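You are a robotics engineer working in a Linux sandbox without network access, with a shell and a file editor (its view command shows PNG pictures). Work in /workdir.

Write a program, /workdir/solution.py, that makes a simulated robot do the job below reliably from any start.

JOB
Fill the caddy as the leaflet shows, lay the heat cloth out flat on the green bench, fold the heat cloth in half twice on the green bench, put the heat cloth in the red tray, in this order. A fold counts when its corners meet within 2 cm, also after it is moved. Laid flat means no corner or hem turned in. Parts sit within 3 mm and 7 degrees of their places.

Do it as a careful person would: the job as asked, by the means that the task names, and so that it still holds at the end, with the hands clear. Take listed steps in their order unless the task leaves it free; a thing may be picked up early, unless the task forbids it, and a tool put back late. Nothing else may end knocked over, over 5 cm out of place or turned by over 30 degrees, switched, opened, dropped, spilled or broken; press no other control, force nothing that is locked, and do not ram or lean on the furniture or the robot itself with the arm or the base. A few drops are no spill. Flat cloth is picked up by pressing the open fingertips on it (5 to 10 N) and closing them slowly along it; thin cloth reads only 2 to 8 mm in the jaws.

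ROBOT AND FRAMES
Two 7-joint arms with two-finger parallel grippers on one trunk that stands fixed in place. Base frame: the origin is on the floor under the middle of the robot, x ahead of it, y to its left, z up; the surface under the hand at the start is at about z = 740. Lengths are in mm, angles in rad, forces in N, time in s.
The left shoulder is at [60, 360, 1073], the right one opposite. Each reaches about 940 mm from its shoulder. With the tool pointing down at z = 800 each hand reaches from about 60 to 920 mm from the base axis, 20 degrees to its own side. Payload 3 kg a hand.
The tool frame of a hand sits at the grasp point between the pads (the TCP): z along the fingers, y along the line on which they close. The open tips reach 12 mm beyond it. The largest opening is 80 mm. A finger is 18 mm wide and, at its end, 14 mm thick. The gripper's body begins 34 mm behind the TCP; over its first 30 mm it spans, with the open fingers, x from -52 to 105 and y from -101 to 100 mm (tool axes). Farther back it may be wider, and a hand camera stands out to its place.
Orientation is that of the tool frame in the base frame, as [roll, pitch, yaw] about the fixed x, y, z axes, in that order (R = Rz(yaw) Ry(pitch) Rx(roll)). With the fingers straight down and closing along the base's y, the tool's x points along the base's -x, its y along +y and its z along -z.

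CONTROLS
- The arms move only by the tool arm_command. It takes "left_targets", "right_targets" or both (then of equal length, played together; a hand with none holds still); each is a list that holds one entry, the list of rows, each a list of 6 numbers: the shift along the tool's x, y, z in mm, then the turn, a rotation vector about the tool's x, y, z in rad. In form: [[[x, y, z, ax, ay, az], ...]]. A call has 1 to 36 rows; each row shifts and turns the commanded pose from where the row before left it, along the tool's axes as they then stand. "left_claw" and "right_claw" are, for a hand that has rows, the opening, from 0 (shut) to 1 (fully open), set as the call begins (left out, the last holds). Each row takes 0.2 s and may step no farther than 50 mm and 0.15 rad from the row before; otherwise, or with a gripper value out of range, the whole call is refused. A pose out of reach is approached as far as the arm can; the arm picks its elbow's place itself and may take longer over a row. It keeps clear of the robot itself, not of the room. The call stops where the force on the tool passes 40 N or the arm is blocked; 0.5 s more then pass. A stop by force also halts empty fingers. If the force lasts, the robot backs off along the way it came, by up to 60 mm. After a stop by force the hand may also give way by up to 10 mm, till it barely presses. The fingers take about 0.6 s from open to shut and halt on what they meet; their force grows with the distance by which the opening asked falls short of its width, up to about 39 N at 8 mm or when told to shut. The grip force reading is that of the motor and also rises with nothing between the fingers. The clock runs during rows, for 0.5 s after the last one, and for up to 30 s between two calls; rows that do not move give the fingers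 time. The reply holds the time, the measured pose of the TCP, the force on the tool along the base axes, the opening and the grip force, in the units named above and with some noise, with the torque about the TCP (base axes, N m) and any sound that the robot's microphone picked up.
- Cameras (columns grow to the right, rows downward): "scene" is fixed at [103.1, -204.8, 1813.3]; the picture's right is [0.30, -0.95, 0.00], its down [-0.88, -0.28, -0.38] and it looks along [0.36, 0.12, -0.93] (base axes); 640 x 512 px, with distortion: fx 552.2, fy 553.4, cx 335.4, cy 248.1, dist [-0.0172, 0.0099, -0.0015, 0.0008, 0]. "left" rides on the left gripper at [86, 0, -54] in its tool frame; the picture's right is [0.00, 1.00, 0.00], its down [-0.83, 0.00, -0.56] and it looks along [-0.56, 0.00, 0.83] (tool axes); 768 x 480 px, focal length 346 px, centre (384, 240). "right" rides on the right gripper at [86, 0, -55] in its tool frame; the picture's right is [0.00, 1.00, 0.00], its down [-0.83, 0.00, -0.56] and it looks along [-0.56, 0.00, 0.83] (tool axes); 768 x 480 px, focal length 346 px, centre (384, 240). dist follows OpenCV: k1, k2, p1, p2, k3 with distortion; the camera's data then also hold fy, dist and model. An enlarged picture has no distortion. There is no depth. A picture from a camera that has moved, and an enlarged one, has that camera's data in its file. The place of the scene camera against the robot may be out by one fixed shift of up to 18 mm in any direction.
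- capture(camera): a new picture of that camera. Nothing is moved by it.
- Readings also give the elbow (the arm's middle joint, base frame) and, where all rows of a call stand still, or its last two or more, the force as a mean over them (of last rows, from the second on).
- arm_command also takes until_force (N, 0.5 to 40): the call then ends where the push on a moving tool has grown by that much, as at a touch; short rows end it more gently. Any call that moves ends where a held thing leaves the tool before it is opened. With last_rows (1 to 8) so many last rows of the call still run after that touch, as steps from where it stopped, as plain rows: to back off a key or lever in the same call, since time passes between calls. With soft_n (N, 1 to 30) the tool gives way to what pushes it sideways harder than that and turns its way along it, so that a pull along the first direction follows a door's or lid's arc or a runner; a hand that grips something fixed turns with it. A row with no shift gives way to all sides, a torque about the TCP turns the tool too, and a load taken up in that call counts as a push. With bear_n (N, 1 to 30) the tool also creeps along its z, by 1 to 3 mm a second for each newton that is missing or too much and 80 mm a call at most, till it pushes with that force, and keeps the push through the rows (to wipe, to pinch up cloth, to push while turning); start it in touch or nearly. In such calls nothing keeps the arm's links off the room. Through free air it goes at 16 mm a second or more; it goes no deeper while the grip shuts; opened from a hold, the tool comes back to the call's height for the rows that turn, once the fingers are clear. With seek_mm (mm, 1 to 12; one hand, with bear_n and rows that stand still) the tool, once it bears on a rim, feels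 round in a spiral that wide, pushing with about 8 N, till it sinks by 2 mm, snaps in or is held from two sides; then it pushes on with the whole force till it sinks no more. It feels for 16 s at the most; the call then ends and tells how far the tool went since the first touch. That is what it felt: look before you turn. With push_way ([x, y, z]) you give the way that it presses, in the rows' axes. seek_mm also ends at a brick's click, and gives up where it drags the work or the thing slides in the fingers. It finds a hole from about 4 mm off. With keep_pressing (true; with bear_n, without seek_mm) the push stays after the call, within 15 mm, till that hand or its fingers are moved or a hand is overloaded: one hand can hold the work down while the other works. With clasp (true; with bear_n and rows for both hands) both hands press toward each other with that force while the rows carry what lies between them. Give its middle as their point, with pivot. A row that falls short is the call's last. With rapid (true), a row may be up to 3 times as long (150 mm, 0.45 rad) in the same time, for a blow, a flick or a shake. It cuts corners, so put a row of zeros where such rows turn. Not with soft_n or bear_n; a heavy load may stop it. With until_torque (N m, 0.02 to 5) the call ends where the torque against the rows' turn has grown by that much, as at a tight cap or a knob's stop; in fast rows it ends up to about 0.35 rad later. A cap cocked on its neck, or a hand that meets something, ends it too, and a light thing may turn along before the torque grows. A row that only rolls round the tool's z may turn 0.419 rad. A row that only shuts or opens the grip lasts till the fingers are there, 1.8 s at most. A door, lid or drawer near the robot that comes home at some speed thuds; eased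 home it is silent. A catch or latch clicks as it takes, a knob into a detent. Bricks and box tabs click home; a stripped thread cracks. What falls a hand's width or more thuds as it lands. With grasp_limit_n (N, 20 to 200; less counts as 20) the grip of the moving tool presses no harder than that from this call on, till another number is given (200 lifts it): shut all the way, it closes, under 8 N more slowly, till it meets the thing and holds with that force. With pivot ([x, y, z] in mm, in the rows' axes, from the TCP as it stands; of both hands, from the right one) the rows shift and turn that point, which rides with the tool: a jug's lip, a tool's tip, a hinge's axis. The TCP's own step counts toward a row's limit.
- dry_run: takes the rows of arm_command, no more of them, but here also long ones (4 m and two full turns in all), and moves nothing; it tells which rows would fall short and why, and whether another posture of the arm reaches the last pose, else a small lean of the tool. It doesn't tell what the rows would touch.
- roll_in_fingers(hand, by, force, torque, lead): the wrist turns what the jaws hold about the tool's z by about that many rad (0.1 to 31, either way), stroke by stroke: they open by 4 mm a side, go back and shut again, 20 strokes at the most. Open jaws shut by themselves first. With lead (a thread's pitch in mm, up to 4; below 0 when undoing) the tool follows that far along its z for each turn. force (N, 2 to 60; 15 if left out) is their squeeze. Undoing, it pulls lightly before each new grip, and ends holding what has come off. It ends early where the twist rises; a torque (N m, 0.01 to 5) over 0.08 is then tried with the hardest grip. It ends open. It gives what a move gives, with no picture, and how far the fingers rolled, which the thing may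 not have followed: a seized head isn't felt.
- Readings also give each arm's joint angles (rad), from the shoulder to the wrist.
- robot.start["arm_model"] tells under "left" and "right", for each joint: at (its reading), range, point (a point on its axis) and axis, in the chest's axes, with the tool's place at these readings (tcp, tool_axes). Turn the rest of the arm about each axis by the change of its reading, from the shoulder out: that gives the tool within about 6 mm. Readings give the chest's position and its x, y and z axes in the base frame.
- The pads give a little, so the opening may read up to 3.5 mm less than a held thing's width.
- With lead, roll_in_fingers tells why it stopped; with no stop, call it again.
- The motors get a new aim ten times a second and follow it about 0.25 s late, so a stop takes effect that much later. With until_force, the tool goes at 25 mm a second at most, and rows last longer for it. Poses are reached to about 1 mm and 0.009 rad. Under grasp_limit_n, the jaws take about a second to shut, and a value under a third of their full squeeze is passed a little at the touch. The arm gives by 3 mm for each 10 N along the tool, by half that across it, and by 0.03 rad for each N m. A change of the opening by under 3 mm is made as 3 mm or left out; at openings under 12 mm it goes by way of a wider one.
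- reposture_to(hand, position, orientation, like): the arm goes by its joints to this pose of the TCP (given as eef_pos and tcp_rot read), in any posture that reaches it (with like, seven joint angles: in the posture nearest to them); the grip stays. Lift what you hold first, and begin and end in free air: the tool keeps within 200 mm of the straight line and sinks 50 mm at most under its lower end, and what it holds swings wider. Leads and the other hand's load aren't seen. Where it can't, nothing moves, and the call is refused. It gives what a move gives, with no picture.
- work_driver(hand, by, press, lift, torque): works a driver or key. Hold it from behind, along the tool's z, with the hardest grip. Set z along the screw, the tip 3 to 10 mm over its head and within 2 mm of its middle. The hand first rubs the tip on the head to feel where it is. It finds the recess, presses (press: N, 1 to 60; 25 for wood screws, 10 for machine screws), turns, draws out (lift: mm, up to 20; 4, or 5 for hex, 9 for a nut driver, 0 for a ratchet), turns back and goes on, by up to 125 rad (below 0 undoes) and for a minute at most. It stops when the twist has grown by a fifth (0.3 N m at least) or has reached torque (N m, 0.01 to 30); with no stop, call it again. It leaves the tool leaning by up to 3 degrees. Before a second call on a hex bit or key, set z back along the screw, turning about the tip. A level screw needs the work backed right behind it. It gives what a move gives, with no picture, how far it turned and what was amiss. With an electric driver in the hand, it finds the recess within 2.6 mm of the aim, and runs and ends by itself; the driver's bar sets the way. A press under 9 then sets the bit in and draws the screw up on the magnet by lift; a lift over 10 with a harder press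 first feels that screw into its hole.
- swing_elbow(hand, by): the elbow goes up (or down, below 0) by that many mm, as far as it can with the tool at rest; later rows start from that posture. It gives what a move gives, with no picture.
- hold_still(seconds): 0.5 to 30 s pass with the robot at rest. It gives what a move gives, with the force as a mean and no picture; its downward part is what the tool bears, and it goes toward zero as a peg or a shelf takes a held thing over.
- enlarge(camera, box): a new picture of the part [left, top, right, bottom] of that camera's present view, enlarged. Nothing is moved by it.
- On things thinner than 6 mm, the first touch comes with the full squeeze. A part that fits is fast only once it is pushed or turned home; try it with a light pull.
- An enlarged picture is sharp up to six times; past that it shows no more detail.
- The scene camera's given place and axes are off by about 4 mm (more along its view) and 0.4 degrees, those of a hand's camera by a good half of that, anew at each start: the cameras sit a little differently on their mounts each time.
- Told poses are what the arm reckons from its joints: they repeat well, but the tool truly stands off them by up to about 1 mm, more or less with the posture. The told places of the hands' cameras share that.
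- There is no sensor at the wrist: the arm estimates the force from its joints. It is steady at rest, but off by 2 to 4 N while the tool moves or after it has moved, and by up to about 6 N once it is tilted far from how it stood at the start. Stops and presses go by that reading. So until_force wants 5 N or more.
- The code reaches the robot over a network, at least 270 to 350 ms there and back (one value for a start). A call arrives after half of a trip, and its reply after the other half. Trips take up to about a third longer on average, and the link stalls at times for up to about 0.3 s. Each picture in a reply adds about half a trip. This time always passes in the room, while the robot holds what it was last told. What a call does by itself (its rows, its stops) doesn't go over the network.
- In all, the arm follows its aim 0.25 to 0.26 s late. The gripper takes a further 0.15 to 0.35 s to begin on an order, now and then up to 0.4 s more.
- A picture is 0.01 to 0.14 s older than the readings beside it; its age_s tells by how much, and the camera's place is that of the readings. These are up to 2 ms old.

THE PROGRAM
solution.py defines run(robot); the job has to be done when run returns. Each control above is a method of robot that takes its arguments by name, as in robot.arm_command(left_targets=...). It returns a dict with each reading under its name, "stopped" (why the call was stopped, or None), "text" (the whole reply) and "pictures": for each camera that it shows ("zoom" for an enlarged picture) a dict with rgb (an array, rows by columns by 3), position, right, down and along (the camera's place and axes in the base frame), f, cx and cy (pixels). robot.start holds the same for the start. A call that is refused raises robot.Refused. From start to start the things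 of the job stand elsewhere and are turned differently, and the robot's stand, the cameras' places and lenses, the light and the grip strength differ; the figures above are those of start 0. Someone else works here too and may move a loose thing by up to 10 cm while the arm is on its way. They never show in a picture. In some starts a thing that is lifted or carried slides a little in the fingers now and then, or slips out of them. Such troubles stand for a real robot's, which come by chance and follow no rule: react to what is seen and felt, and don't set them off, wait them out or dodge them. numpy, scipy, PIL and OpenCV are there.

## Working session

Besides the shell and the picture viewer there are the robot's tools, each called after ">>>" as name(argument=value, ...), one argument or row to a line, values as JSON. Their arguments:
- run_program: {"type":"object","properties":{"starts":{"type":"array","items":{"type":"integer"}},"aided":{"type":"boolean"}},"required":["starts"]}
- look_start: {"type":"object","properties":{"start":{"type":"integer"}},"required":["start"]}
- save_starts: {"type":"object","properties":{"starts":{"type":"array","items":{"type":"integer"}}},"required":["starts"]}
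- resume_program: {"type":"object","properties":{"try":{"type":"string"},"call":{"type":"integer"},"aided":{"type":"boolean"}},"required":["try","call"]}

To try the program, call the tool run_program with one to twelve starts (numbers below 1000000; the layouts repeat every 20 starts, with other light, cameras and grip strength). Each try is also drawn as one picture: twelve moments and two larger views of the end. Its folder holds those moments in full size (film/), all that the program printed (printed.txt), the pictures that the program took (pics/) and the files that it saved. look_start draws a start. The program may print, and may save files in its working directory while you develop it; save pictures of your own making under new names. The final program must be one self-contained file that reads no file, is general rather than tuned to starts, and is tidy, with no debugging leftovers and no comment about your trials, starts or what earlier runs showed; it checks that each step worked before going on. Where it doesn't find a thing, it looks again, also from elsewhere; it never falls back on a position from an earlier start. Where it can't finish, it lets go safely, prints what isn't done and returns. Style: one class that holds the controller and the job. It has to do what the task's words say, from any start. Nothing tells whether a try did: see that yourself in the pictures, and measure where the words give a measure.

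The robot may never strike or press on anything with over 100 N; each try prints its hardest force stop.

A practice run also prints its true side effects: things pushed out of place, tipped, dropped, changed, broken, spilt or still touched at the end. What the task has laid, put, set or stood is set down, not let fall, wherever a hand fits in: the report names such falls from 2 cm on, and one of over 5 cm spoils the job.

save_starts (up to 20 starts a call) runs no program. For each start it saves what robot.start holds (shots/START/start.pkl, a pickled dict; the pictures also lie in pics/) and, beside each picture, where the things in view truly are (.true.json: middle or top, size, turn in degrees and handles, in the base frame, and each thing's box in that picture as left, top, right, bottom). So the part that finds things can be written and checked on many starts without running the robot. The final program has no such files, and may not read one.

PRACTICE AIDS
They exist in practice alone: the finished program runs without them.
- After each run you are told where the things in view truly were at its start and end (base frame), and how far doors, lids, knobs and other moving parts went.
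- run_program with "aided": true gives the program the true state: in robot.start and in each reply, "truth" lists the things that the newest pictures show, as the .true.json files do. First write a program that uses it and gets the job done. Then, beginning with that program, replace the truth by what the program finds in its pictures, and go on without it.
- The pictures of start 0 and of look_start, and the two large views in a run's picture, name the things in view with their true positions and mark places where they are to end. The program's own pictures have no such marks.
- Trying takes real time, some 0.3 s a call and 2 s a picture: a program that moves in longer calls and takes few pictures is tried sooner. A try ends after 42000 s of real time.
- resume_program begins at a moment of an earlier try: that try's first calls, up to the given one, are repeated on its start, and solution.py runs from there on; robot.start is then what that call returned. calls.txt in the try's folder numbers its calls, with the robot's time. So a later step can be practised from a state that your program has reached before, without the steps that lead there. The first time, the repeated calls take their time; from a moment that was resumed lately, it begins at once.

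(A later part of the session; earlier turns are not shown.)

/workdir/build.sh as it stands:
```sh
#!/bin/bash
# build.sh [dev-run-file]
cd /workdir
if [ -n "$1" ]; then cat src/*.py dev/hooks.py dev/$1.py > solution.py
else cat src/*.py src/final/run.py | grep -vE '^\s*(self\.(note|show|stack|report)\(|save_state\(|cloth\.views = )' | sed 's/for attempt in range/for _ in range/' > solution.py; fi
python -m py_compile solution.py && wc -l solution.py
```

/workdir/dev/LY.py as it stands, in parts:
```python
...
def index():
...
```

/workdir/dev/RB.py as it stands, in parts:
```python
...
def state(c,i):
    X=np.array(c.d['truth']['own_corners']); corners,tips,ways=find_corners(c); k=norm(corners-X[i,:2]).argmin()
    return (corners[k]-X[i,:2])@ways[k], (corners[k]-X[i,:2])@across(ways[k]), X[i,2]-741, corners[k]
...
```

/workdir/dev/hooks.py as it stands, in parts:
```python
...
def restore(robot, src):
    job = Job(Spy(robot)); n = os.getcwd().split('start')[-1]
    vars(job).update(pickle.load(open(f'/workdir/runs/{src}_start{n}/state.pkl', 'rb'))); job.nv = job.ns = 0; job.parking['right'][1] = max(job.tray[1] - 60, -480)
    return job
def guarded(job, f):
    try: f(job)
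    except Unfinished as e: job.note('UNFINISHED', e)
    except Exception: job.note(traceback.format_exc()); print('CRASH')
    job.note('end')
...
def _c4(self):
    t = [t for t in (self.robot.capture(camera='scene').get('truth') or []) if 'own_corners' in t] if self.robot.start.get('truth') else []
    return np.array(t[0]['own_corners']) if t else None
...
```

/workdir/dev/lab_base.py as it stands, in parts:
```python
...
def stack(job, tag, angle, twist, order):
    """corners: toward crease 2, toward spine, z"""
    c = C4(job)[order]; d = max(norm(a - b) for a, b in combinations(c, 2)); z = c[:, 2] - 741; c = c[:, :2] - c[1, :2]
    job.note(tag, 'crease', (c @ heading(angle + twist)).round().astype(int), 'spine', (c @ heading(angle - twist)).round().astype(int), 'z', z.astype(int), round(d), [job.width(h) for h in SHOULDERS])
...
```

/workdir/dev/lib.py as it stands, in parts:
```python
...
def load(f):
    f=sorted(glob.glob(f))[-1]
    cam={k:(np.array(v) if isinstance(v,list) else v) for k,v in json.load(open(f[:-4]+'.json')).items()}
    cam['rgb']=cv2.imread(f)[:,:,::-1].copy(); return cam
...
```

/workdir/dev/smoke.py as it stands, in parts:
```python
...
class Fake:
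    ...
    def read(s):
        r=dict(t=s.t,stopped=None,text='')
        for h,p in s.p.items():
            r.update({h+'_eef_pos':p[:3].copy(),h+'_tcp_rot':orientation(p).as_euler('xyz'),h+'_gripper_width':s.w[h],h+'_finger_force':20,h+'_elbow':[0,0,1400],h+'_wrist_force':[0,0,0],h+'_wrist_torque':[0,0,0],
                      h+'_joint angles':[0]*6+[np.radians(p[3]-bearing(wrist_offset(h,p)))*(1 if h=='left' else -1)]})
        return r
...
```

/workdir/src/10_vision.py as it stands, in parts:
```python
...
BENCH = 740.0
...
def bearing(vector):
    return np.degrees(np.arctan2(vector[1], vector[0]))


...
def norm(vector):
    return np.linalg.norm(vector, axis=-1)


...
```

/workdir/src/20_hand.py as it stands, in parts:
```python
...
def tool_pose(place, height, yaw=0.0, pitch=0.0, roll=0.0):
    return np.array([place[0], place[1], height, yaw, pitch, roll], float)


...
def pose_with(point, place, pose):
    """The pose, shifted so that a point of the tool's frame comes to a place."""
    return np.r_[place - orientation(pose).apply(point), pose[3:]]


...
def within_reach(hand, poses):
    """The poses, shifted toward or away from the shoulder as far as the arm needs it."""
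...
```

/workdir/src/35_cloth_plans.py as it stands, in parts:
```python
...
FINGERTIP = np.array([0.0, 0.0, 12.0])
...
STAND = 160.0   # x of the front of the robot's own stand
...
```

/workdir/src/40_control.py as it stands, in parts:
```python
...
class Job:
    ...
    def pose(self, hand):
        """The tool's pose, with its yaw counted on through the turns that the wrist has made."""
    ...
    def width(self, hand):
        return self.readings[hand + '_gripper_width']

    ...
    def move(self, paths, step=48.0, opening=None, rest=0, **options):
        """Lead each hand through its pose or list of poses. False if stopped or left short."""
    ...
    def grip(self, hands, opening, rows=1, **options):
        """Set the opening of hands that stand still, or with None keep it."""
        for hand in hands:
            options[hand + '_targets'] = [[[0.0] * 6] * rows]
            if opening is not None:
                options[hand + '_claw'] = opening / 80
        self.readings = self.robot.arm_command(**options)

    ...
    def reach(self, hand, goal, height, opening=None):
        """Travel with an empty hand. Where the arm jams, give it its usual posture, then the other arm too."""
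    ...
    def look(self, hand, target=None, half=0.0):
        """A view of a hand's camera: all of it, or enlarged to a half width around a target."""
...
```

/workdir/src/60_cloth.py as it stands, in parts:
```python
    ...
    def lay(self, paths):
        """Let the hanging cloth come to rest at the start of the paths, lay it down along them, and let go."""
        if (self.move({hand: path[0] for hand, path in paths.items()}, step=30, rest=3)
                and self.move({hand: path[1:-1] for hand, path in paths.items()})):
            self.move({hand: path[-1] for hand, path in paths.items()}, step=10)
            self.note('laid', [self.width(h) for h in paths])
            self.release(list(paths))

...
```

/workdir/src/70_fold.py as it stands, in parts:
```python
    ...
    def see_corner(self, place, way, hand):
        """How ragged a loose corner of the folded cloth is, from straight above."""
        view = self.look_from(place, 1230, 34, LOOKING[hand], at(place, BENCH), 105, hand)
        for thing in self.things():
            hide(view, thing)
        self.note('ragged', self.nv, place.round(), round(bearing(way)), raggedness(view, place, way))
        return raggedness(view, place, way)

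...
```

View /workdir/v/m.png

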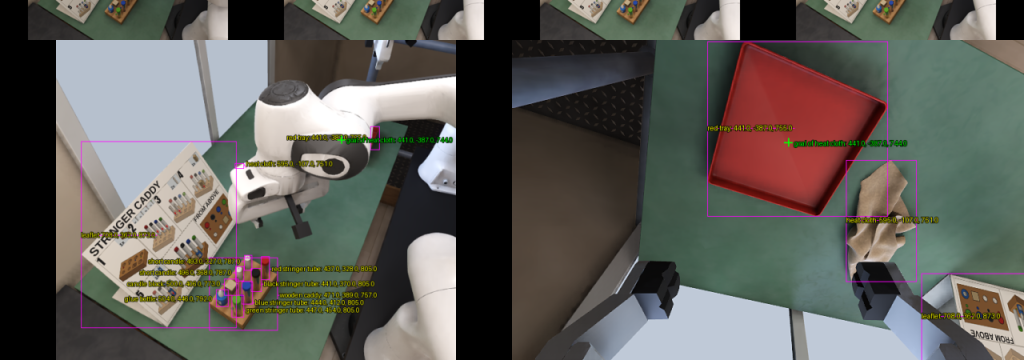

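```bash
cd /workdir; cat > dev/T2.py <<'E'
import sys,re,glob,pickle,numpy as np
from types import SimpleNamespace
rows=[]
for r in sys.argv[1:]:
  for d in sorted(glob.glob(f'/workdir/runs/{r}_start*')):
    try: st=pickle.load(open(d+'/state.pkl','rb'))
    except Exception: continue
    front=round(st['bench'][:,0].min()/10)*10
    cur=[];out=[]
    for l in open(d+'/log.txt'):
        m=re.match(r'\[(\d+)\] (\S+) ?(.*)',l)
        if not m: continue
        t,k,x=m.groups()
        if k=='ATTEMPT': out.append('|')
        if k=='FOLDED': out.append(('H' if x.startswith('330') else 'Q')+(re.findall(r'(\d+)\]\)$',x) or ['?'])[0])
        if k=='soft': out.append('s'+x.replace(' ','/'))
        if k=='stack': out.append('d'+x.split()[-3]+'w'+x.split()[-1])
        if k=='quartered': out.append('q'+(re.findall(r'(\d+)\]\)$',x) or ['?'])[0])
    rows.append((front,d.split('/')[-1].replace('_start',':'),' '.join(out)))
for r in sorted(rows):
    if 'H' in r[2]: print(*r)
E
python dev/T2.py 113 123 132 133 140
```

```text
210 132:235 | H16 | H9 s[(5.1,/6.4)] d29.w14.] d4]w4.8 | H19 |
210 140:263 | H5 s5.3/5.0 d17w5.1 d17w4.8 d21w4.8 d27w4.6 d39w4.2 d42w4.2 d42w4.2 q41 Q41 |
220 113:187 | H20 d23.w-7.] d18]w3.5 d18]w3.5 d18]w3.5 q23 Q23 Q23
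220 113:190 | H3 d8.w-2.] d4]w3.6 d5]w3.6 d5]w3.4 q36 Q36 |
220 113:200 | H27 d26.w-10.] d3]w3.2 d3]w3.2 d6]w3.2 q35 Q35 |
220 123:203 | H35 d-6.w-25.] d11]w3.4 d11]w3.4 d9]w3.4 q25 Q25 |
220 123:207 | H10 d6.w-8.] d6]w3.5 d5]w3.5 d7]w3.5 q31 Q31 |
220 123:213 | H17 d26.w-3.] d28]w3.6 d29]w3.6 d28]w3.6 q24 Q24 Q23 | H9 d-15.w-39.] d11]w3.3 d12]w3.3 d11]w3.3 q16 Q16 |
220 123:215 | H6 d-16.w-32.] d3]w3.4 d3]w3.1 d3]w3.1 q29 Q29 |
220 132:223 | H12 |
220 132:227 | H14 s[(4.5,/1.5)] s[(6.4,/5.8)] |
220 132:230 | H10 s[(5.8,/4.2)] d8.w1.] d9]w5.4 d8]w5.4 d9]w5.4 q24 Q24 |
220 132:233 | H7 s[(4.8,/0.1)] d324.w225.] d2]w4.6 d2]w4.6 d2]w4.6 q20 Q20 |
220 133:240 | H4 s6.0/4.6 d14.w3.] d4]w5.7 d4]w5.5 d4]w5.2 q15 Q15 | H6 s5.7/6.6 d-24.w-47.] d18]w4.9 d18]w5.2 d17]w5.2 q19 Q19 |
220 133:243 | H12 s5.8/6.3 d-27.w-40.] d15]w5.5 d14]w5.1 d14]w5.0 q45 Q45 |
220 133:247 | H13 s5.2/2.2 d2.w-13.] d8]w5.2 d8]w5.2 d8]w4.8 q45 Q45 |
220 140:250 | H26 H26 s5.4/4.8 d22w4.2 d29w3.9 d30w3.9 d30w3.9 d30w3.9 d30w3.9 d29w3.9 q30 Q30 |
220 140:260 | H15 H14 s5.9/3.8 d14w4.8 d208w4.2 d208w4.2 d208w4.2 d208w4.2 d208w4.2 d208w4.2 q208
220 140:267 | H11 s5.9/6.9 d17w5.1 d20w4.7 d24w4.7 d25w4.3 d37w3.5 d124w3.5 d128w3.5 q15 Q15 |
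220 140:273 | H10 s6.1/4.6 d25w5.7 d22w5.2 d249w4.4 d234w4.4 d232w4.4 d233w4.4 d231w4.4 q227 Q227 |
220 140:275 | | H13 H12 s5.5/6.5 d12w4.4 d13w4.2 d10w4.0 d18w4.0 d19w4.0 d24w3.7 d30w3.5 q29 Q29 |
220 140:283 | H5 s5.9/4.6 d130w5.0 d125w3.9 d127w3.9 d128w3.9 d128w3.9 d130w3.9 d132w3.9 q36 Q36 Q32 |
220 140:295 | H15 s5.5/6.9 d108w4.8 d108w4.8 d108w4.8 d108w4.8 d108w4.8 d108w4.8 d108w4.8 q108
230 113:195 | H8 d-8.w-35.] d14]w3.1 d14]w3.1 d14]w3.1 q27 Q27 |
260 133:252 | H22 s4.4/0.5 d370.w243.] d22]w4.2 d21]w4.2 d21]w4.2 q25 Q25 |
260 133:258 | H12 s5.0/5.9 d-23.w-42.] d11]w3.8 d11]w4.1 d11]w4.3 q15 Q15 Q14
270 113:191 | H8 d-17.w-31.] d8]w3.4 d8]w3.4 d8]w3.5 q11 Q11 Q7
270 113:192 | H4 d23.w7.] d5]w3.9 d5]w3.6 d5]w3.6 q10 Q10 |
270 132:231 | H11 s[(4.8,/2.5)] | H12 s[(5.9,/8.7)] |
280 132:226 | H11 s[(5.4,/6.1)] d-16.w-27.] d4]w4.6 | H8 s[(5.4,/3.3)] d19.w-10.] d7]w5.0 d7]w4.6 d7]w5.0 q10 Q10 | H15 s[(5.1,/5.1)] d-10.w-52.] |
320 113:185 | H329 |
320 113:188 | H12 |
320 113:194 | H7 d-18.w-38.] d11]w3.5 d11]w3.5 d12]w3.5 q11 Q11 Q12
320 123:201 | H9 d-10.w-22.] d0]w3.3 d0]w3.1 d0]w3.1 q37 Q37 | H9 |
320 123:204 | H12 d20.w-8.] d0]w3.4 d0]w3.2 d0]w3.2 q33 Q33 | H11 d3.w-42.] d3]w3.4 d3]w3.2 d3]w3.2 q28 Q28 |
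320 123:205 | H11 d32.w4.] | H6 | H17 d-8.w-33.] d8]w3.5 d8]w3.5 d10]w3.1 q11 Q11 Q11
320 123:208 | H14 d-21.w-36.] d3]w4.0 d3]w4.0 d3]w3.6 q7 Q7 Q11
320 132:221 | H8 s[(4.4,/27.9)] s[(6.5,/7.3)] d12.w-17.] d4]w5.7 d4]w5.4 d4]w5.3 q8 Q8 | H7 s[(5.3,/7.3)] d26.w-5.] |
320 132:224 | H21 s[(3.6,/42.6)] |
320 133:244 | H43 s4.6/12.2 d-2.w-48.] d28]w4.6 d28]w4.8 d28]w4.8 q38 Q38 |
320 133:257 | H5 s5.4/5.1 d18.w3.] d5]w4.6 d5]w4.6 d5]w4.9 q6 Q6 Q5
320 140:256 | H7 H7 s5.5/4.9 d14w4.4 d10w4.4 d84w3.9 d147w3.9 d166w3.9 d167w3.9 d168w3.9 q37 Q37 |
370 123:209 | H9 d-19.w-39.] d7]w3.8 d7]w3.6 d5]w3.4 q8 Q8 Q8
370 133:242 | H3 s5.3/7.2 d-20.w-42.] d9]w4.7 d9]w4.7 d9]w4.7 q10 Q10 Q9
380 113:189 | H8 d-12.w-33.] d4]w3.7 d4]w3.7 d4]w3.7 q5 Q5 Q7
380 132:222 | H9 s[(3.6,/30.8)] d23.w-4.] |
380 133:259 | H16 s3.9/30.3 d-23.w-42.] d19]w4.7 d19]w4.5 d19]w4.9 q28 Q28 Q22
```

```bash
cd /workdir; cat dev/mq.sh dev/LL.sh dev/steps.py; for s in 273 270 240 275; do grep -E 'halve to|quarter to' -A1 runs/144_start$s/log.txt | cut -c1-260; done
```

```text
#!/bin/bash
cd /workdir; cat dev/lab_q.py - > dev/run_lab2.py; cp dev/run_lab2.py /tmp/lab_$(ls runs | tail -1).py; ./build.sh run_lab2
#!/bin/bash
cd /workdir; for d in $(ls runs | tail -${1:-1}); do echo "== $d"; grep -v "\] cloth \|\] end\|\] half" runs/$d/log.txt | sed 's/^\[[0-9]*\] //' | cut -c1-${2:-200}; done
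exec(open('/workdir/dev/V.py').read().split("if __name__")[0])
def sload(f):
    d=pickle.load(open(f,'rb')); c=Record(**d['cloth']); n=d['shape']
    c.cells=d['origin']+np.stack(np.meshgrid(np.arange(n[0]),np.arange(n[1]),indexing='ij'),-1)*1.25
    c.im=cv2.imdecode(d['im'],1); c.d=d
    c.px=lambda p: tuple(int(round(n[0]-1-a)) for a in ((np.asarray(p)[:2]-d['origin'])/1.25)[::-1])
    return c
[569] halve to [ 470.   -170.    203.87] {0, 1}
[582] pinch [('right', (755.6), 2.5, 25.0), ('left', (754.4), 2.5, 23.1)]
--
[644] quarter to [ 521.46 -220.59  -65.  ] [ 411.64 -195.67  755.18   24.17  -11.      0.  ] [ 220.    -86.29 1014.95   90.     34.      0.  ] {1, 2}
[657] pinch [('right', (758.5), 4.2, 25.5)]
[752] halve to [490.   -70.    -0.04] {2, 3}
[765] pinch [('right', (755.6), 2.4, 35.8), ('left', (754.8), 2.4, 36.2)]
--
[829] quarter to [ 519.01 -119.51  -70.  ] [558.74 -70.96 754.53 179.73 -22.     0.  ] [ 220.     23.69 1016.05   90.     23.      0.  ] {0, 3}
[842] pinch [('right', (758.1), 3.7, 29.5)]
[571] halve to [510.   -70.    22.76] {2, 3}
[589] pinch [('right', (755.6), 2.6, 26.8), ('left', (754.5), 2.9, 7.6)]
--
[660] quarter to [ 511.35 -224.51  -70.  ] [574.65 -44.03 755.18 202.82 -11.     0.  ] [ 216.17  -79.29 1014.95   90.     34.      0.  ] {0, 3}
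[673] pinch [('right', (756.8), 4.4, 20.3)]
[707] halve to [490.   -70.   -70.62] {1, 2}
[725] pinch [('right', (757.1), 2.4, 36.8), ('left', (755.2), 2.6, 14.0)]
--
[791] quarter to [ 522.95 -116.49  -60.  ] [ 514.7  -136.48  755.18  110.06  -11.      0.  ] [ 220.      6.71 1014.95   90.     34.      0.  ] {2, 3}
[804] pinch [('right', (756.0), 4.0, 32.5)]
```

```bash
cd /workdir; cat > dev/lab_q.py <<'E'
import glob
SRC = os.environ.get('SRC', '144')
def setup(job):
    n = os.getcwd().split('start')[-1]; d = f'/workdir/runs/{SRC}_start{n}'; L = open(d + '/log.txt').read()
    job.inner = eval(re.search(r'halve to.*({.*})', L)[1]); job.lower = eval(re.search(r'quarter to.*({.*})', L)[1])
    for f in sorted(glob.glob(d + '/steps/*.pkl')):
        s = pickle.load(open(f, 'rb'))
        if hasattr(s['plan'], 'relift'): break
    vars(job).update(s['known']); job.qplan = s['plan']; job.front = job.bench[:, 0].min(); job.lane = s['plan'].lay[0][1]; job.snaps = 0
    return s['plan']
def st(job, x, y, rise, turn=0, pitch=0, roll=0):
    return pose_with(FINGERTIP, np.array([x, y, BENCH + rise]), job.qplan.lay[0] + (0, 0, 0, turn, pitch, roll))
def watch(job, eye, target):
    d = np.subtract(target, eye); yaw = bearing(d); yaw -= 360 * (yaw > 60)
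    job.reach('left', within_reach('left', pose_with(job.cameras['left'].offset, np.array(eye, float), tool_pose(eye, 0, yaw, 34 - np.degrees(np.arctan2(norm(d[:2]), -d[2]))))[None])[0], 1000, 80)
def snap(job, tag, cams=('left', 'right')):
    X = _c4(job); I, B, A = job.inner, job.lower, {0, 1, 2, 3}; order = [list(s)[0] for s in ((A - I) & B, I & B, I - B, A - I - B)]
    p = job.pose('right')[:3]
    if X is not None: job.note(tag, p.round().astype(int), job.width('right'), (X[order] - p).round().astype(int).tolist(), round(max(norm(a - b) for a, b in combinations(X, 2))))
    job.snaps += 1
    for c in cams:
        v = job.look(c) if c == 'right' else job.look(c, np.r_[p[:2], max(p[2] - 110, 740)], 150)
        cv2.imwrite(f'snap{job.snaps:02d}{c[0]}.png', v.rgb[..., ::-1].astype(np.uint8))
def run(robot): guarded(restore(robot, SRC), body)
E
cat > dev/SN.py <<'E'
import sys,glob,cv2,numpy as np,os
# SN.py W C pattern [run]
d=sorted(glob.glob('/workdir/runs/'+(sys.argv[4] if len(sys.argv)>4 else '')+'*'))[-1]; W,C=int(sys.argv[1]),int(sys.argv[2])
F=sorted(glob.glob(f'{d}/snap{sys.argv[3]}.png')); ims=[]
for f in F:
    im=cv2.imread(f); h,w=im.shape[:2]; im=im[:,(w-h)//2:(w+h)//2]; im=cv2.resize(im,(W,W),interpolation=cv2.INTER_AREA); im=(255*(im/255)**0.75).astype(np.uint8); cv2.putText(im,f[-7:-4],(3,16),0,0.55,(0,255,255),1); ims.append(im)
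ims+=[ims[0]*0]*(-len(ims)%C); cv2.imwrite('/workdir/v/m.png',np.vstack([np.hstack(ims[i:i+C]) for i in range(0,len(ims),C)]))
E
cat > dev/CALL.sh <<'E'
#!/bin/bash
# call number right after the first fold-2 pinch
for d in /workdir/runs/$1_start*; do python - $d <<'P'
import sys,re
L=open(sys.argv[1]+'/log.txt').read()
if 'quarter to' in L:
    seg=re.split(r'\] (?:soft|stack)',L[L.index('quarter to'):])[0]; t=float(re.findall(r'\[(\d+)\] pinch',seg)[-1])
    C=[l.split() for l in open(sys.argv[1]+'/calls.txt')]
    print(sys.argv[1].split('/')[-1],min((c for c in C if c[-1]=='arm_command'),key=lambda c:abs(float(c[1])-t-0.15))[0],end='; ')
P
done
E
chmod +x dev/CALL.sh; dev/CALL.sh 144
dev/mq.sh <<'E'
def body(job):
    plan = setup(job); f, y = job.front, job.lane; s = (f + STAND) / 2
    job.move({'right': plan.lift}, step=16); job.move({'right': st(job, s, y, 265)}, step=25, rest=6)
    watch(job, (330, y + 330, 1000), (s, y, 800)); snap(job, 'hang')
    for rise in (200, 160, 120, 80, 31):
        job.move({'right': st(job, s, y, rise)}, step=10, rest=1); snap(job, 'down')
    for x, rise in ((f, 16), (f + 40, 16), (f + 90, 16), (f + 150, 16), (f + 260, 16)):
        job.move({'right': st(job, x, y, rise)}, step=14, rest=1); snap(job, 'draw')
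    job.qplan.place[2] = 0; job.stack(0)
E
```

```text
144_start240 310; 144_start243 385; 144_start247 451; 144_start250 428; 144_start253 333; 144_start255 314; 144_start260 496; 144_start270 362; 144_start273 282; 144_start275 339; 2470 solution.py
```

>>> resume_program(
  try="144_start273",
  call=282,
  aided=true,
)

```text
start 273: the program ran to its end; ended at 713 s after 50 calls; force stops 0; side effects: kit tray was pushed out of place; heat cloth is still touched; picture: runs/145_start273/film.png
truly, at the start (base frame, mm): wooden caddy middle [434.0, 157.0, 757.0], turned -64.0 degrees; green stringer tube middle [513.0, 323.0, 797.0], turned -61.0 degrees; red stringer tube middle [577.0, 330.0, 797.0], turned -77.0 degrees; blue stringer tube middle [555.0, 254.0, 797.0], turned -76.0 degrees; black stringer tube middle [595.0, 169.0, 797.0], turned -117.0 degrees; short candle middle [292.0, 378.0, 779.0], turned -63.0 degrees; short candle middle [433.0, 374.0, 779.0], turned -110.0 degrees; candle block middle [311.0, 76.0, 765.0], turned -175.0 degrees; glue bottle middle [300.0, 159.0, 784.0], turned -57.0 degrees; heat cloth middle [472.0, -73.0, 758.0], its own corners [[408.0, 42.0, 742.0], [391.0, -91.0, 744.0], [483.0, -220.0, 741.0], [561.0, 18.0, 741.0]], 36% lying open; green bench top [570.0, -57.0, 740.0], turned 90.0 degrees; leaflet middle [757.0, 215.0, 873.0], turned -94.0 degrees; red tray middle [440.0, -435.0, 755.0], turned -90.0 degrees
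truly, at the end (base frame, mm): wooden caddy middle [437.0, 151.0, 757.0], turned -66.0 degrees; green stringer tube middle [488.0, 105.0, 805.0], turned -64.0 degrees; red stringer tube middle [437.0, 220.0, 805.0], turned -79.0 degrees; blue stringer tube middle [471.0, 143.0, 805.0], turned -70.0 degrees; black stringer tube middle [454.0, 182.0, 805.0], turned -112.0 degrees; short candle middle [387.0, 195.0, 787.0], turned -156.0 degrees; short candle middle [403.0, 157.0, 787.0], turned -107.0 degrees; candle block middle [419.0, 123.0, 773.0], turned 114.0 degrees; glue bottle middle [436.0, 85.0, 792.0], turned -53.0 degrees; heat cloth middle [389.0, -82.0, 748.0], its own corners [[285.0, -103.0, 741.0], [293.0, -103.0, 741.0], [291.0, -89.0, 741.0], [289.0, -82.0, 741.0]], 22% lying open; green bench top [570.0, -57.0, 740.0], turned 90.0 degrees; kit tray top [441.0, -527.0, 744.0], turned -90.0 degrees; leaflet middle [757.0, 215.0, 873.0], turned -94.0 degrees; red tray middle [441.0, -527.0, 755.0], turned -90.0 degrees
```

```bash
cd /workdir; dev/LL.sh; python dev/SN.py 250 4 '*l'
```

```text
== 145_start273
hang [ 191  -79 1015] 4.0 [[36, -2, -222], [28, -13, -221], [22, -14, -227], [11, -3, -219]] 25
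down [189 -80 950] 4.0 [[41, 2, -209], [21, -14, -222], [17, -16, -228], [10, -4, -220]] 36
down [190 -80 910] 4.0 [[31, 4, -163], [1, -18, -222], [-5, -20, -228], [-6, -6, -221]] 78
down [190 -79 870] 4.0 [[38, -2, -221], [20, -10, -222], [12, -13, -228], [-30, 3, -212]] 69
down [190 -79 830] 4.0 [[16, 19, -219], [0, 13, -218], [-47, 8, -206], [-34, 18, -180]] 65
down [191 -80 781] 4.0 [[46, 5, -219], [31, 0, -221], [26, -5, -227], [-18, 21, -208]] 67
draw [219 -79 766] 4.2 [[2, 9, -222], [-6, -3, -222], [-13, -7, -227], [-20, 2, -217]] 24
draw [260 -80 766] 4.2 [[-100, 10, -160], [-99, -3, -155], [-104, -11, -162], [-110, -1, -152]] 21
draw [310 -80 765] 4.2 [[-142, 8, -101], [-143, -11, -92], [-148, -12, -97], [-145, 3, -87]] 21
draw [370 -79 766] 4.2 [[-174, -10, -46], [-179, -23, -37], [-188, -23, -38], [-182, -3, -39]] 21
draw [480 -80 766] 4.2 [[-189, -9, -25], [-187, -23, -25], [-195, -23, -25], [-191, -2, -25]] 21
stack 0 45 [ -8   0   6 -12] [11  0  6 18] [0 0 0 0] 21 21 4.2
```

View /workdir/v/m.png

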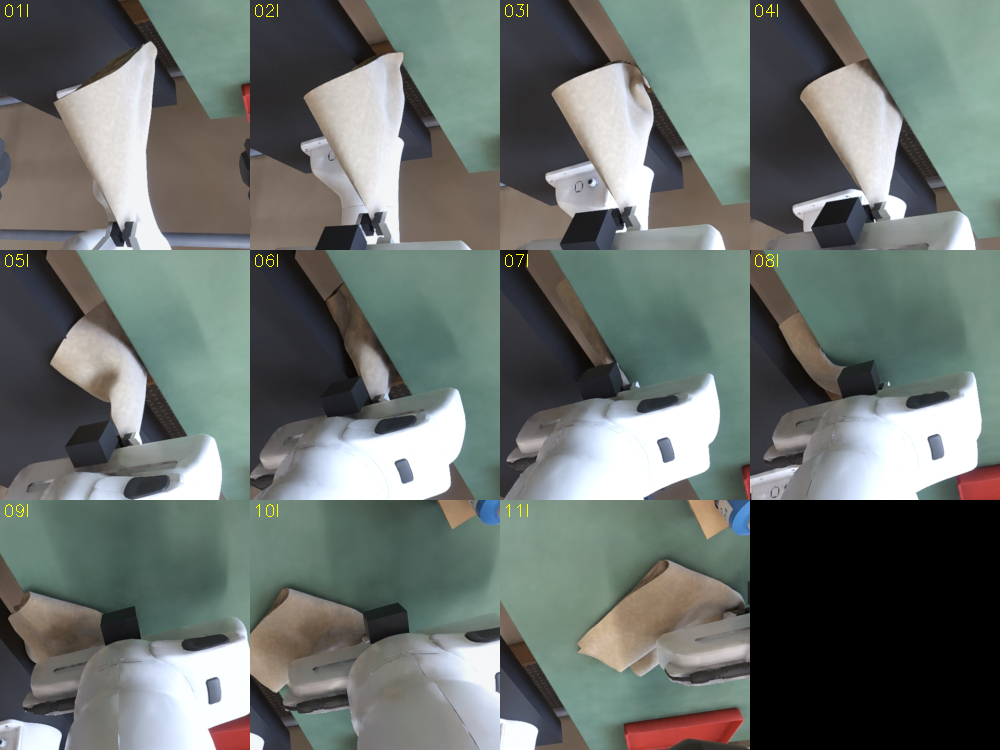

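```bash
cd /workdir; python dev/SN.py 250 4 '0[1-4]r'
```

```text
(no output)
```

View /workdir/v/m.png

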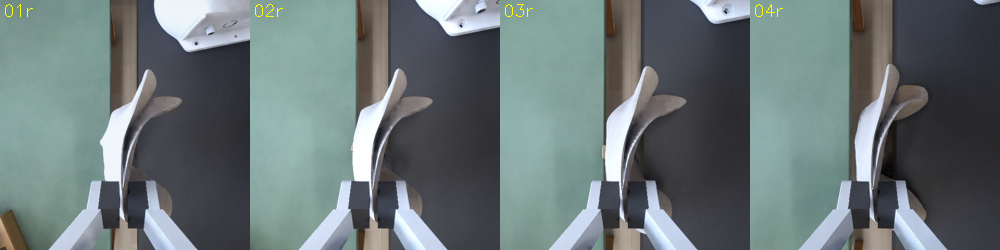

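```bash
cd /workdir; dev/mq.sh <<'E'
def body(job):
    plan = setup(job); f, y = job.front, job.lane; s = (f + STAND) / 2
    job.move({'right': plan.lift}, step=16); job.move({'right': st(job, s - 12, -200, 265, -40)}, step=25, rest=6)
    watch(job, (330, y + 330, 1000), (s, y, 800)); snap(job, 'hang')
    for x, yy, rise, turn in ((-12, -195, 180, -40), (-5, -140, 140, -35), (0, -70, 110, -20), (5, 0, 75, 0), (5, 40, 31, 0), (0, y, 31, 0)):
        job.move({'right': st(job, s + x, yy, rise, turn)}, step=14, rest=1); snap(job, 'down')
    for x, rise in ((f, 16), (f + 90, 16), (f + 260, 16)):
        job.move({'right': st(job, x, y, rise)}, step=14, rest=1); snap(job, 'draw')
    job.qplan.place[2] = 0; job.stack(0)
E
```

```text
2470 solution.py
```

>>> resume_program(
  try="144_start273",
  call=282,
  aided=true,
)

```text
start 273: the program ran to its end; ended at 711 s after 46 calls; force stops 0; side effects: kit tray was pushed out of place; heat cloth is still touched; picture: runs/146_start273/film.png
truly, at the start (base frame, mm): wooden caddy middle [434.0, 157.0, 757.0], turned -64.0 degrees; green stringer tube middle [513.0, 323.0, 797.0], turned -61.0 degrees; red stringer tube middle [577.0, 330.0, 797.0], turned -77.0 degrees; blue stringer tube middle [555.0, 254.0, 797.0], turned -76.0 degrees; black stringer tube middle [595.0, 169.0, 797.0], turned -117.0 degrees; short candle middle [292.0, 378.0, 779.0], turned -63.0 degrees; short candle middle [433.0, 374.0, 779.0], turned -110.0 degrees; candle block middle [311.0, 76.0, 765.0], turned -175.0 degrees; glue bottle middle [300.0, 159.0, 784.0], turned -57.0 degrees; heat cloth middle [472.0, -73.0, 758.0], its own corners [[408.0, 42.0, 742.0], [391.0, -91.0, 744.0], [483.0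, -220.0, 741.0], [561.0, 18.0, 741.0]], 36% lying open; green bench top [570.0, -57.0, 740.0], turned 90.0 degrees; leaflet middle [757.0, 215.0, 873.0], turned -94.0 degrees; red tray middle [440.0, -435.0, 755.0], turned -90.0 degrees
truly, at the end (base frame, mm): wooden caddy middle [437.0, 151.0, 757.0], turned -66.0 degrees; green stringer tube middle [488.0, 105.0, 805.0], turned -64.0 degrees; red stringer tube middle [437.0, 220.0, 805.0], turned -79.0 degrees; blue stringer tube middle [471.0, 143.0, 805.0], turned -70.0 degrees; black stringer tube middle [454.0, 182.0, 805.0], turned -112.0 degrees; short candle middle [387.0, 195.0, 787.0], turned -156.0 degrees; short candle middle [403.0, 157.0, 787.0], turned -107.0 degrees; candle block middle [419.0, 123.0, 773.0], turned 114.0 degrees; glue bottle middle [436.0, 85.0, 792.0], turned -53.0 degrees; heat cloth middle [388.0, -80.0, 747.0], its own corners [[278.0, -85.0, 742.0], [285.0, -88.0, 741.0], [290.0, -95.0, 741.0], [283.0, -69.0, 741.0]], 24% lying open; green bench top [570.0, -57.0, 740.0], turned 90.0 degrees; kit tray top [441.0, -527.0, 744.0], turned -90.0 degrees; leaflet middle [757.0, 215.0, 873.0], turned -94.0 degrees; red tray middle [441.0, -527.0, 755.0], turned -90.0 degrees
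```

```bash
cd /workdir; dev/LL.sh; python dev/SN.py 200 5 '*r'
```

```text
== 146_start273
hang [ 183 -194 1015] 4.2 [[25, -27, -222], [12, -29, -221], [6, -26, -228], [7, -10, -219]] 25
down [ 182 -190  930] 4.2 [[26, -26, -222], [12, -28, -221], [6, -24, -228], [8, -8, -220]] 25
down [ 189 -134  890] 4.2 [[19, -24, -223], [5, -29, -221], [-2, -30, -227], [-2, -15, -220]] 23
down [193 -64 860] 4.0 [[28, -12, -223], [17, -14, -223], [11, -19, -228], [4, -7, -221]] 25
down [195   6 826] 4.0 [[37, -4, -223], [27, -10, -222], [22, -14, -228], [21, -6, -219]] 19
move (['right hand out of reach, approached as far as the arm can: row 1 (row 1: the arm would meet the other arm; short by 12.0 mm and 0.0 rad)'], [('right', ([195.,   5., 826.,  90.,  34.,   0.]), (
down [195   5 826] 4.0 [[36, -2, -223], [26, -9, -222], [22, -14, -228], [21, -6, -219]] 19
down [190 -79 780] 4.0 [[33, 0, -223], [24, -8, -223], [20, -13, -228], [15, -6, -220]] 19
draw [220 -80 767] 4.2 [[-19, 14, -221], [-19, 7, -219], [-17, -4, -226], [-26, 4, -217]] 19
draw [311 -80 766] 4.2 [[-139, -6, -105], [-146, -4, -100], [-153, -4, -104], [-143, 11, -98]] 19
draw [479 -79 767] 4.2 [[-189, -16, -26], [-194, -9, -26], [-201, -6, -25], [-196, 10, -26]] 27
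stack 0 45 [  1   0   3 -12] [-8  0  7 15] [0 0 1 0] 27 27 4.2
```

View /workdir/v/m.png

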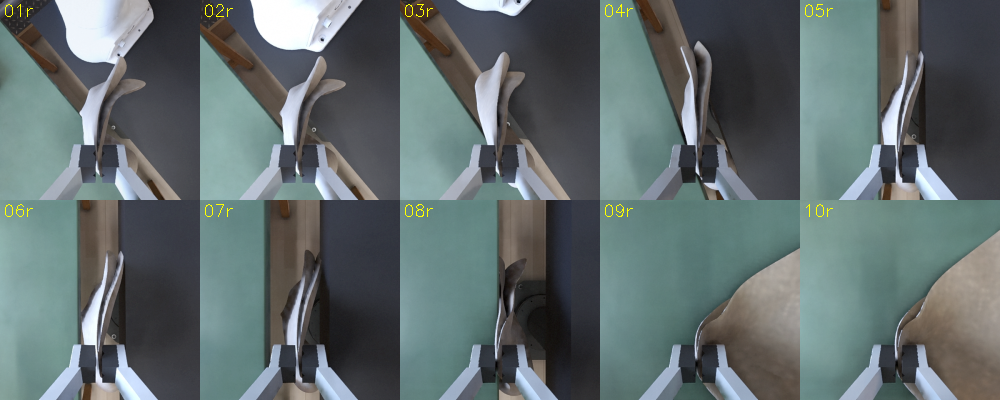

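```bash
cd /workdir; dev/mq.sh <<'E'
def body(job):
    plan = setup(job); f, y = job.front, job.lane; s = (f + STAND) / 2; R = ('right',)
    for opening, rows in ((12, 2), (None, 4), (4.4, 4), (None, 5)): job.grip(['right'], opening, rows=rows)
    job.move({'right': plan.lift}, step=16, rest=5); snap(job, 'lifted', R)
    job.move({'right': st(job, s - 12, -200, 265, -40)}, step=25, rest=6); snap(job, 'hang', R)
    job.grip(['right'], 1.0, rows=3); job.note(job.width('right'), job.readings['right_finger_force']); snap(job, 'fast', R)
    for x, yy, rise, turn in ((-12, -195, 160, -40), (-5, -150, 125, -35), (0, -105, 100, -15), (5, -60, 65, 0), (5, -60, 31, 0)):
        job.move({'right': st(job, s + x, yy, rise, turn)}, step=14, rest=1); snap(job, 'down', R)
    for x, rise in ((f, 16), (f + 50, 16), (f + 90, 16), (f + 130, 16), (f + 170, 16), (f + 260, 16)):
        job.move({'right': st(job, x, -60, rise)}, step=14, rest=1); snap(job, 'draw', ())
    job.qplan.place[2] = 0; job.stack(0)
    job.see_corner(np.array([f + 110, -60]), np.array([-1., 0]), 'left'); cv2.imwrite('snap20r.png', job.look('left', np.array([f + 150, -60, 740]), 150).rgb[..., ::-1].astype(np.uint8))
E
```

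```text
2473 solution.py
```

>>> resume_program(
  try="144_start273",
  call=282,
  aided=true,
)

```text
start 273: the program ran to its end; ended at 724 s after 47 calls; force stops 0; side effects: kit tray was pushed out of place; heat cloth is still touched; picture: runs/147_start273/film.png
truly, at the start (base frame, mm): wooden caddy middle [434.0, 157.0, 757.0], turned -64.0 degrees; green stringer tube middle [513.0, 323.0, 797.0], turned -61.0 degrees; red stringer tube middle [577.0, 330.0, 797.0], turned -77.0 degrees; blue stringer tube middle [555.0, 254.0, 797.0], turned -76.0 degrees; black stringer tube middle [595.0, 169.0, 797.0], turned -117.0 degrees; short candle middle [292.0, 378.0, 779.0], turned -63.0 degrees; short candle middle [433.0, 374.0, 779.0], turned -110.0 degrees; candle block middle [311.0, 76.0, 765.0], turned -175.0 degrees; glue bottle middle [300.0, 159.0, 784.0], turned -57.0 degrees; heat cloth middle [472.0, -73.0, 758.0], its own corners [[408.0, 42.0, 742.0], [391.0, -91.0, 744.0], [483.0, -220.0, 741.0], [561.0, 18.0, 741.0]], 36% lying open; green bench top [570.0, -57.0, 740.0], turned 90.0 degrees; leaflet middle [757.0, 215.0, 873.0], turned -94.0 degrees; red tray middle [440.0, -435.0, 755.0], turned -90.0 degrees
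truly, at the end (base frame, mm): wooden caddy middle [437.0, 151.0, 757.0], turned -66.0 degrees; green stringer tube middle [488.0, 105.0, 805.0], turned -64.0 degrees; red stringer tube middle [437.0, 220.0, 805.0], turned -79.0 degrees; blue stringer tube middle [471.0, 143.0, 805.0], turned -70.0 degrees; black stringer tube middle [454.0, 182.0, 805.0], turned -112.0 degrees; short candle middle [387.0, 195.0, 787.0], turned -156.0 degrees; short candle middle [403.0, 157.0, 787.0], turned -107.0 degrees; candle block middle [419.0, 123.0, 773.0], turned 114.0 degrees; glue bottle middle [436.0, 85.0, 792.0], turned -53.0 degrees; heat cloth middle [387.0, -62.0, 744.0], its own corners [[273.0, -66.0, 744.0], [276.0, -54.0, 743.0], [278.0, -47.0, 743.0], [280.0, -63.0, 746.0]], 25% lying open; green bench top [570.0, -57.0, 740.0], turned 90.0 degrees; kit tray top [441.0, -527.0, 744.0], turned -90.0 degrees; leaflet middle [757.0, 215.0, 873.0], turned -94.0 degrees
```

```bash
cd /workdir; dev/LL.sh; python dev/SN.py 200 5 '*r'
```

```text
== 147_start273
lifted [ 538 -139 1020] 5.9 [[12, -43, -220], [0, -32, -221], [-8, -33, -227], [0, -17, -218]] 29
hang [ 183 -194 1014] 5.9 [[28, -29, -221], [14, -28, -221], [6, -33, -227], [9, -13, -218]] 25
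5.9 4.1
fast [ 183 -194 1014] 5.9 [[29, -28, -221], [15, -26, -221], [6, -31, -227], [9, -11, -218]] 26
down [ 182 -190  910] 5.9 [[28, -30, -221], [12, -31, -221], [6, -37, -226], [10, -13, -218]] 26
down [ 190 -145  876] 5.9 [[18, -27, -222], [4, -31, -222], [-18, -47, -222], [-20, -34, -214]] 41
down [192 -98 850] 5.7 [[27, -4, -223], [14, -6, -224], [3, -28, -229], [-23, -37, -217]] 60
down [195 -54 814] 5.7 [[29, 1, -222], [17, -3, -224], [7, -18, -230], [2, -12, -220]] 30
down [196 -53 781] 5.7 [[29, 6, -223], [18, -1, -225], [11, -16, -230], [2, -9, -222]] 31
draw [220 -53 766] 5.7 [[-11, 9, -223], [-10, -1, -223], [-8, -15, -229], [-13, -6, -220]] 25
draw [270 -54 767] 5.9 [[-92, 8, -165], [-97, -3, -159], [-98, -14, -164], [-102, -3, -155]] 23
draw [310 -53 766] 5.7 [[-116, 10, -127], [-117, 6, -124], [-121, -4, -127], [-122, 3, -117]] 15
draw [350 -53 765] 5.7 [[-142, 12, -89], [-166, 5, -82], [-174, -6, -80], [-171, -3, -70]] 38
draw [390 -53 766] 5.7 [[-198, 6, -40], [-202, 1, -33], [-207, -10, -28], [-200, -8, -24]] 22
draw [481 -54 766] 5.7 [[-203, 7, -24], [-205, 0, -24], [-208, -12, -22], [-201, -9, -20]] 20
stack 0 45 [-6  0 11  4] [ 4  0 -6 -9] [2 2 3 5] 20 20 5.7
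ragged 9 [330. -60.] 180 18.37
```

View /workdir/v/m.png

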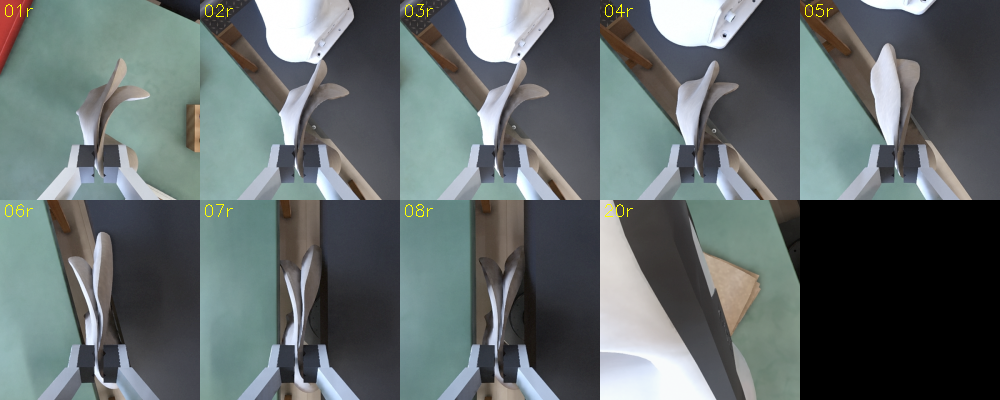

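```bash
cd /workdir; tail -5 runs/147_start273/calls.txt; sed -n 283,300p runs/147_start273/calls.txt | tr '\n' ';'; head -c 600 runs/147_start273/calls.txt | tr '\n' ';'
```

```text
325 716.3 s capture
326 716.8 s capture
327 722.2 s arm_command
328 722.5 s enlarge
329 723.2 s enlarge
283 658.3 s hold_still;284 658.6 s capture;285 659.1 s capture;286 660.9 s arm_command;287 662.7 s arm_command;288 664.7 s arm_command;289 666.6 s arm_command;290 672.4 s arm_command;291 672.8 s capture;292 673.3 s capture;293 678.6 s arm_command;294 679.0 s capture;295 679.5 s capture;296 685.9 s arm_command;297 686.3 s capture;298 686.8 s capture;299 689.6 s arm_command;300 689.9 s capture;1 1.2 s hold_still;2 1.6 s capture;3 2.1 s capture;4 4.8 s arm_command;5 7.5 s arm_command;6 7.9 s capture;7 11.0 s arm_command;8 11.4 s capture;9 14.4 s arm_command;10 14.8 s capture;11 17.2 s arm_command;12 17.5 s capture;13 20.4 s arm_command;14 20.7 s capture;15 23.6 s arm_command;16 23.9 s capture;17 29.7 s arm_command;18 30.1 s enlarge;19 32.7 s arm_command;20 33.1 s enlarge;21 37.2 s arm_command;22 37.5 s enlarge;23 41.5 s arm_command;24 41.9 s enlarge;25 56.9 s dry_run;26 60.0 s arm_command;27 60.4 s enlarge;28 61.7 s arm_command;29 63.5 s arm_command;30 65.0 s arm_command;31 68.4 s ar
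```

```bash
cd /workdir; for r in 113_start189 113_start191 113_start192 113_start194 123_start208 123_start209 123_start205 133_start257 133_start242 133_start258 132_start221 123_start201 123_start204 133_start259 113_start187 113_start190 113_start195 123_start207 123_start215; do echo -n "${r/_start/:} "; grep -E 'quarter to' runs/$r/log.txt | tail -1 | sed -E 's/.*\] \[([^]]*)\] \[([^]]*)\] \{.*/\1|\2/' | awk -F'|' '{split($1,a," "); split($2,b," "); printf "pinch yaw %.0f pitch %s lay yaw %s pitch %s ", a[4],a[5],b[4],b[5]}'; grep -E '\] stack' runs/$r/log.txt | tail -3 | head -1 | cut -d' ' -f3- | tr -s ' ' | cut -c1-90; done; grep -E '\] stack' runs/113_start189/log.txt | head -2 | cut -c1-200
```

```text
113:189 pinch yaw 0 pitch -71.51 lay yaw  pitch  drawn [-1 0 1 -1] [ 1 0 -4 -1] [0 2 3 4] 5 3.7 
113:191 pinch yaw 0 pitch 543.47 lay yaw  pitch  drawn [ 1 0 1 -6] [5 0 5 8] [0 2 3 8] 12 3.4 
113:192 pinch yaw 0 pitch 569.01 lay yaw  pitch  drawn [ -7 0 -4 -11] [-1 0 1 2] [0 2 6 5] 11 3.9 
113:194 pinch yaw 0 pitch 614.01 lay yaw  pitch  drawn [5 0 5 2] [ 1 0 -4 -1] [ 0 2 10 11] 11 3.5 
123:208 pinch yaw 0 pitch -50.51 lay yaw  pitch  drawn [3 0 6 2] [-4 0 -5 -6] [0 1 1 3] 8 4.0 
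123:209 pinch yaw 0 pitch -74.51 lay yaw  pitch  drawn [-3 0 -2 -5] [1 0 2 4] [2 3 6 7] 7 3.8 
123:205 pinch yaw 0 pitch 627.95 lay yaw  pitch  drawn [-4 0 -1 -2] [5 0 6 8] [2 2 6 8] 10 3.5 
133:257 pinch yaw 0 pitch 622.95 lay yaw  pitch  drawn [ 0 0 0 -2] [4 0 1 2] [0 2 3 5] 6 4.6 
133:242 pinch yaw 0 pitch -74.51 lay yaw  pitch  drawn [ 2 0 1 -1] [ 1 0 -1 3] [0 1 6 9] 10 4.7 
133:258 pinch yaw 0 pitch 566.46 lay yaw  pitch  drawn [ -6 0 -1 -11] [ 6 0 -2 4] [ 0 1 8 11] 15 3.8 
132:221 pinch yaw 0 pitch 589.01 lay yaw  pitch  arc [ 2 0 0 -3] [1 0 3 7] [0 2 3 4] 9 5.4 
123:201 pinch yaw 0 pitch 594.01 lay yaw  pitch  drawn [ 4 0 17 -11] [ -1 0 -11 15] [1 2 5 0] 38 3.3 
123:204 pinch yaw 0 pitch 624.01 lay yaw  pitch  drawn [ 8 0 13 -8] [-3 0 -6 13] [0 1 0 3] 28 3.4 
133:259 pinch yaw 0 pitch 674.01 lay yaw  pitch  drawn [ 5 0 -3 -11] [-18 0 -3 -6] [ 0 1 3 19] 27 4.7 
113:187 pinch yaw 0 pitch 519.01 lay yaw  pitch  drawn [ 1 0 6 -11] [-9 0 -1 -4] [ 0 2 2 18] 23 3.5 
113:190 pinch yaw 0 pitch 519.01 lay yaw  pitch  drawn [-24 0 1 4] [11 0 -4 -4] [0 1 3 4] 32 3.6 
113:195 pinch yaw 0 pitch 524.01 lay yaw  pitch  drawn [ 2 0 7 -11] [ 2 0 -1 16] [ 0 2 5 14] 27 3.1 
123:207 pinch yaw 0 pitch 524.01 lay yaw  pitch  drawn [ 13 0 -2 -10] [-11 0 2 4] [0 9 8 6] 28 3.5 
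123:215 pinch yaw 0 pitch 519.01 lay yaw  pitch  drawn [27 0 11 10] [-10 0 6 7] [2 1 3 3] 29 3.4 
[557] stack hang [-11   0  -5 -14] [ 4  0 -4  4] [50 45 51 52] 27 3.7 [ -6. -12. -21. -33.]
[565] stack drawn [-1  0  1 -1] [ 1  0 -4 -1] [0 2 3 4] 5 3.7 
```

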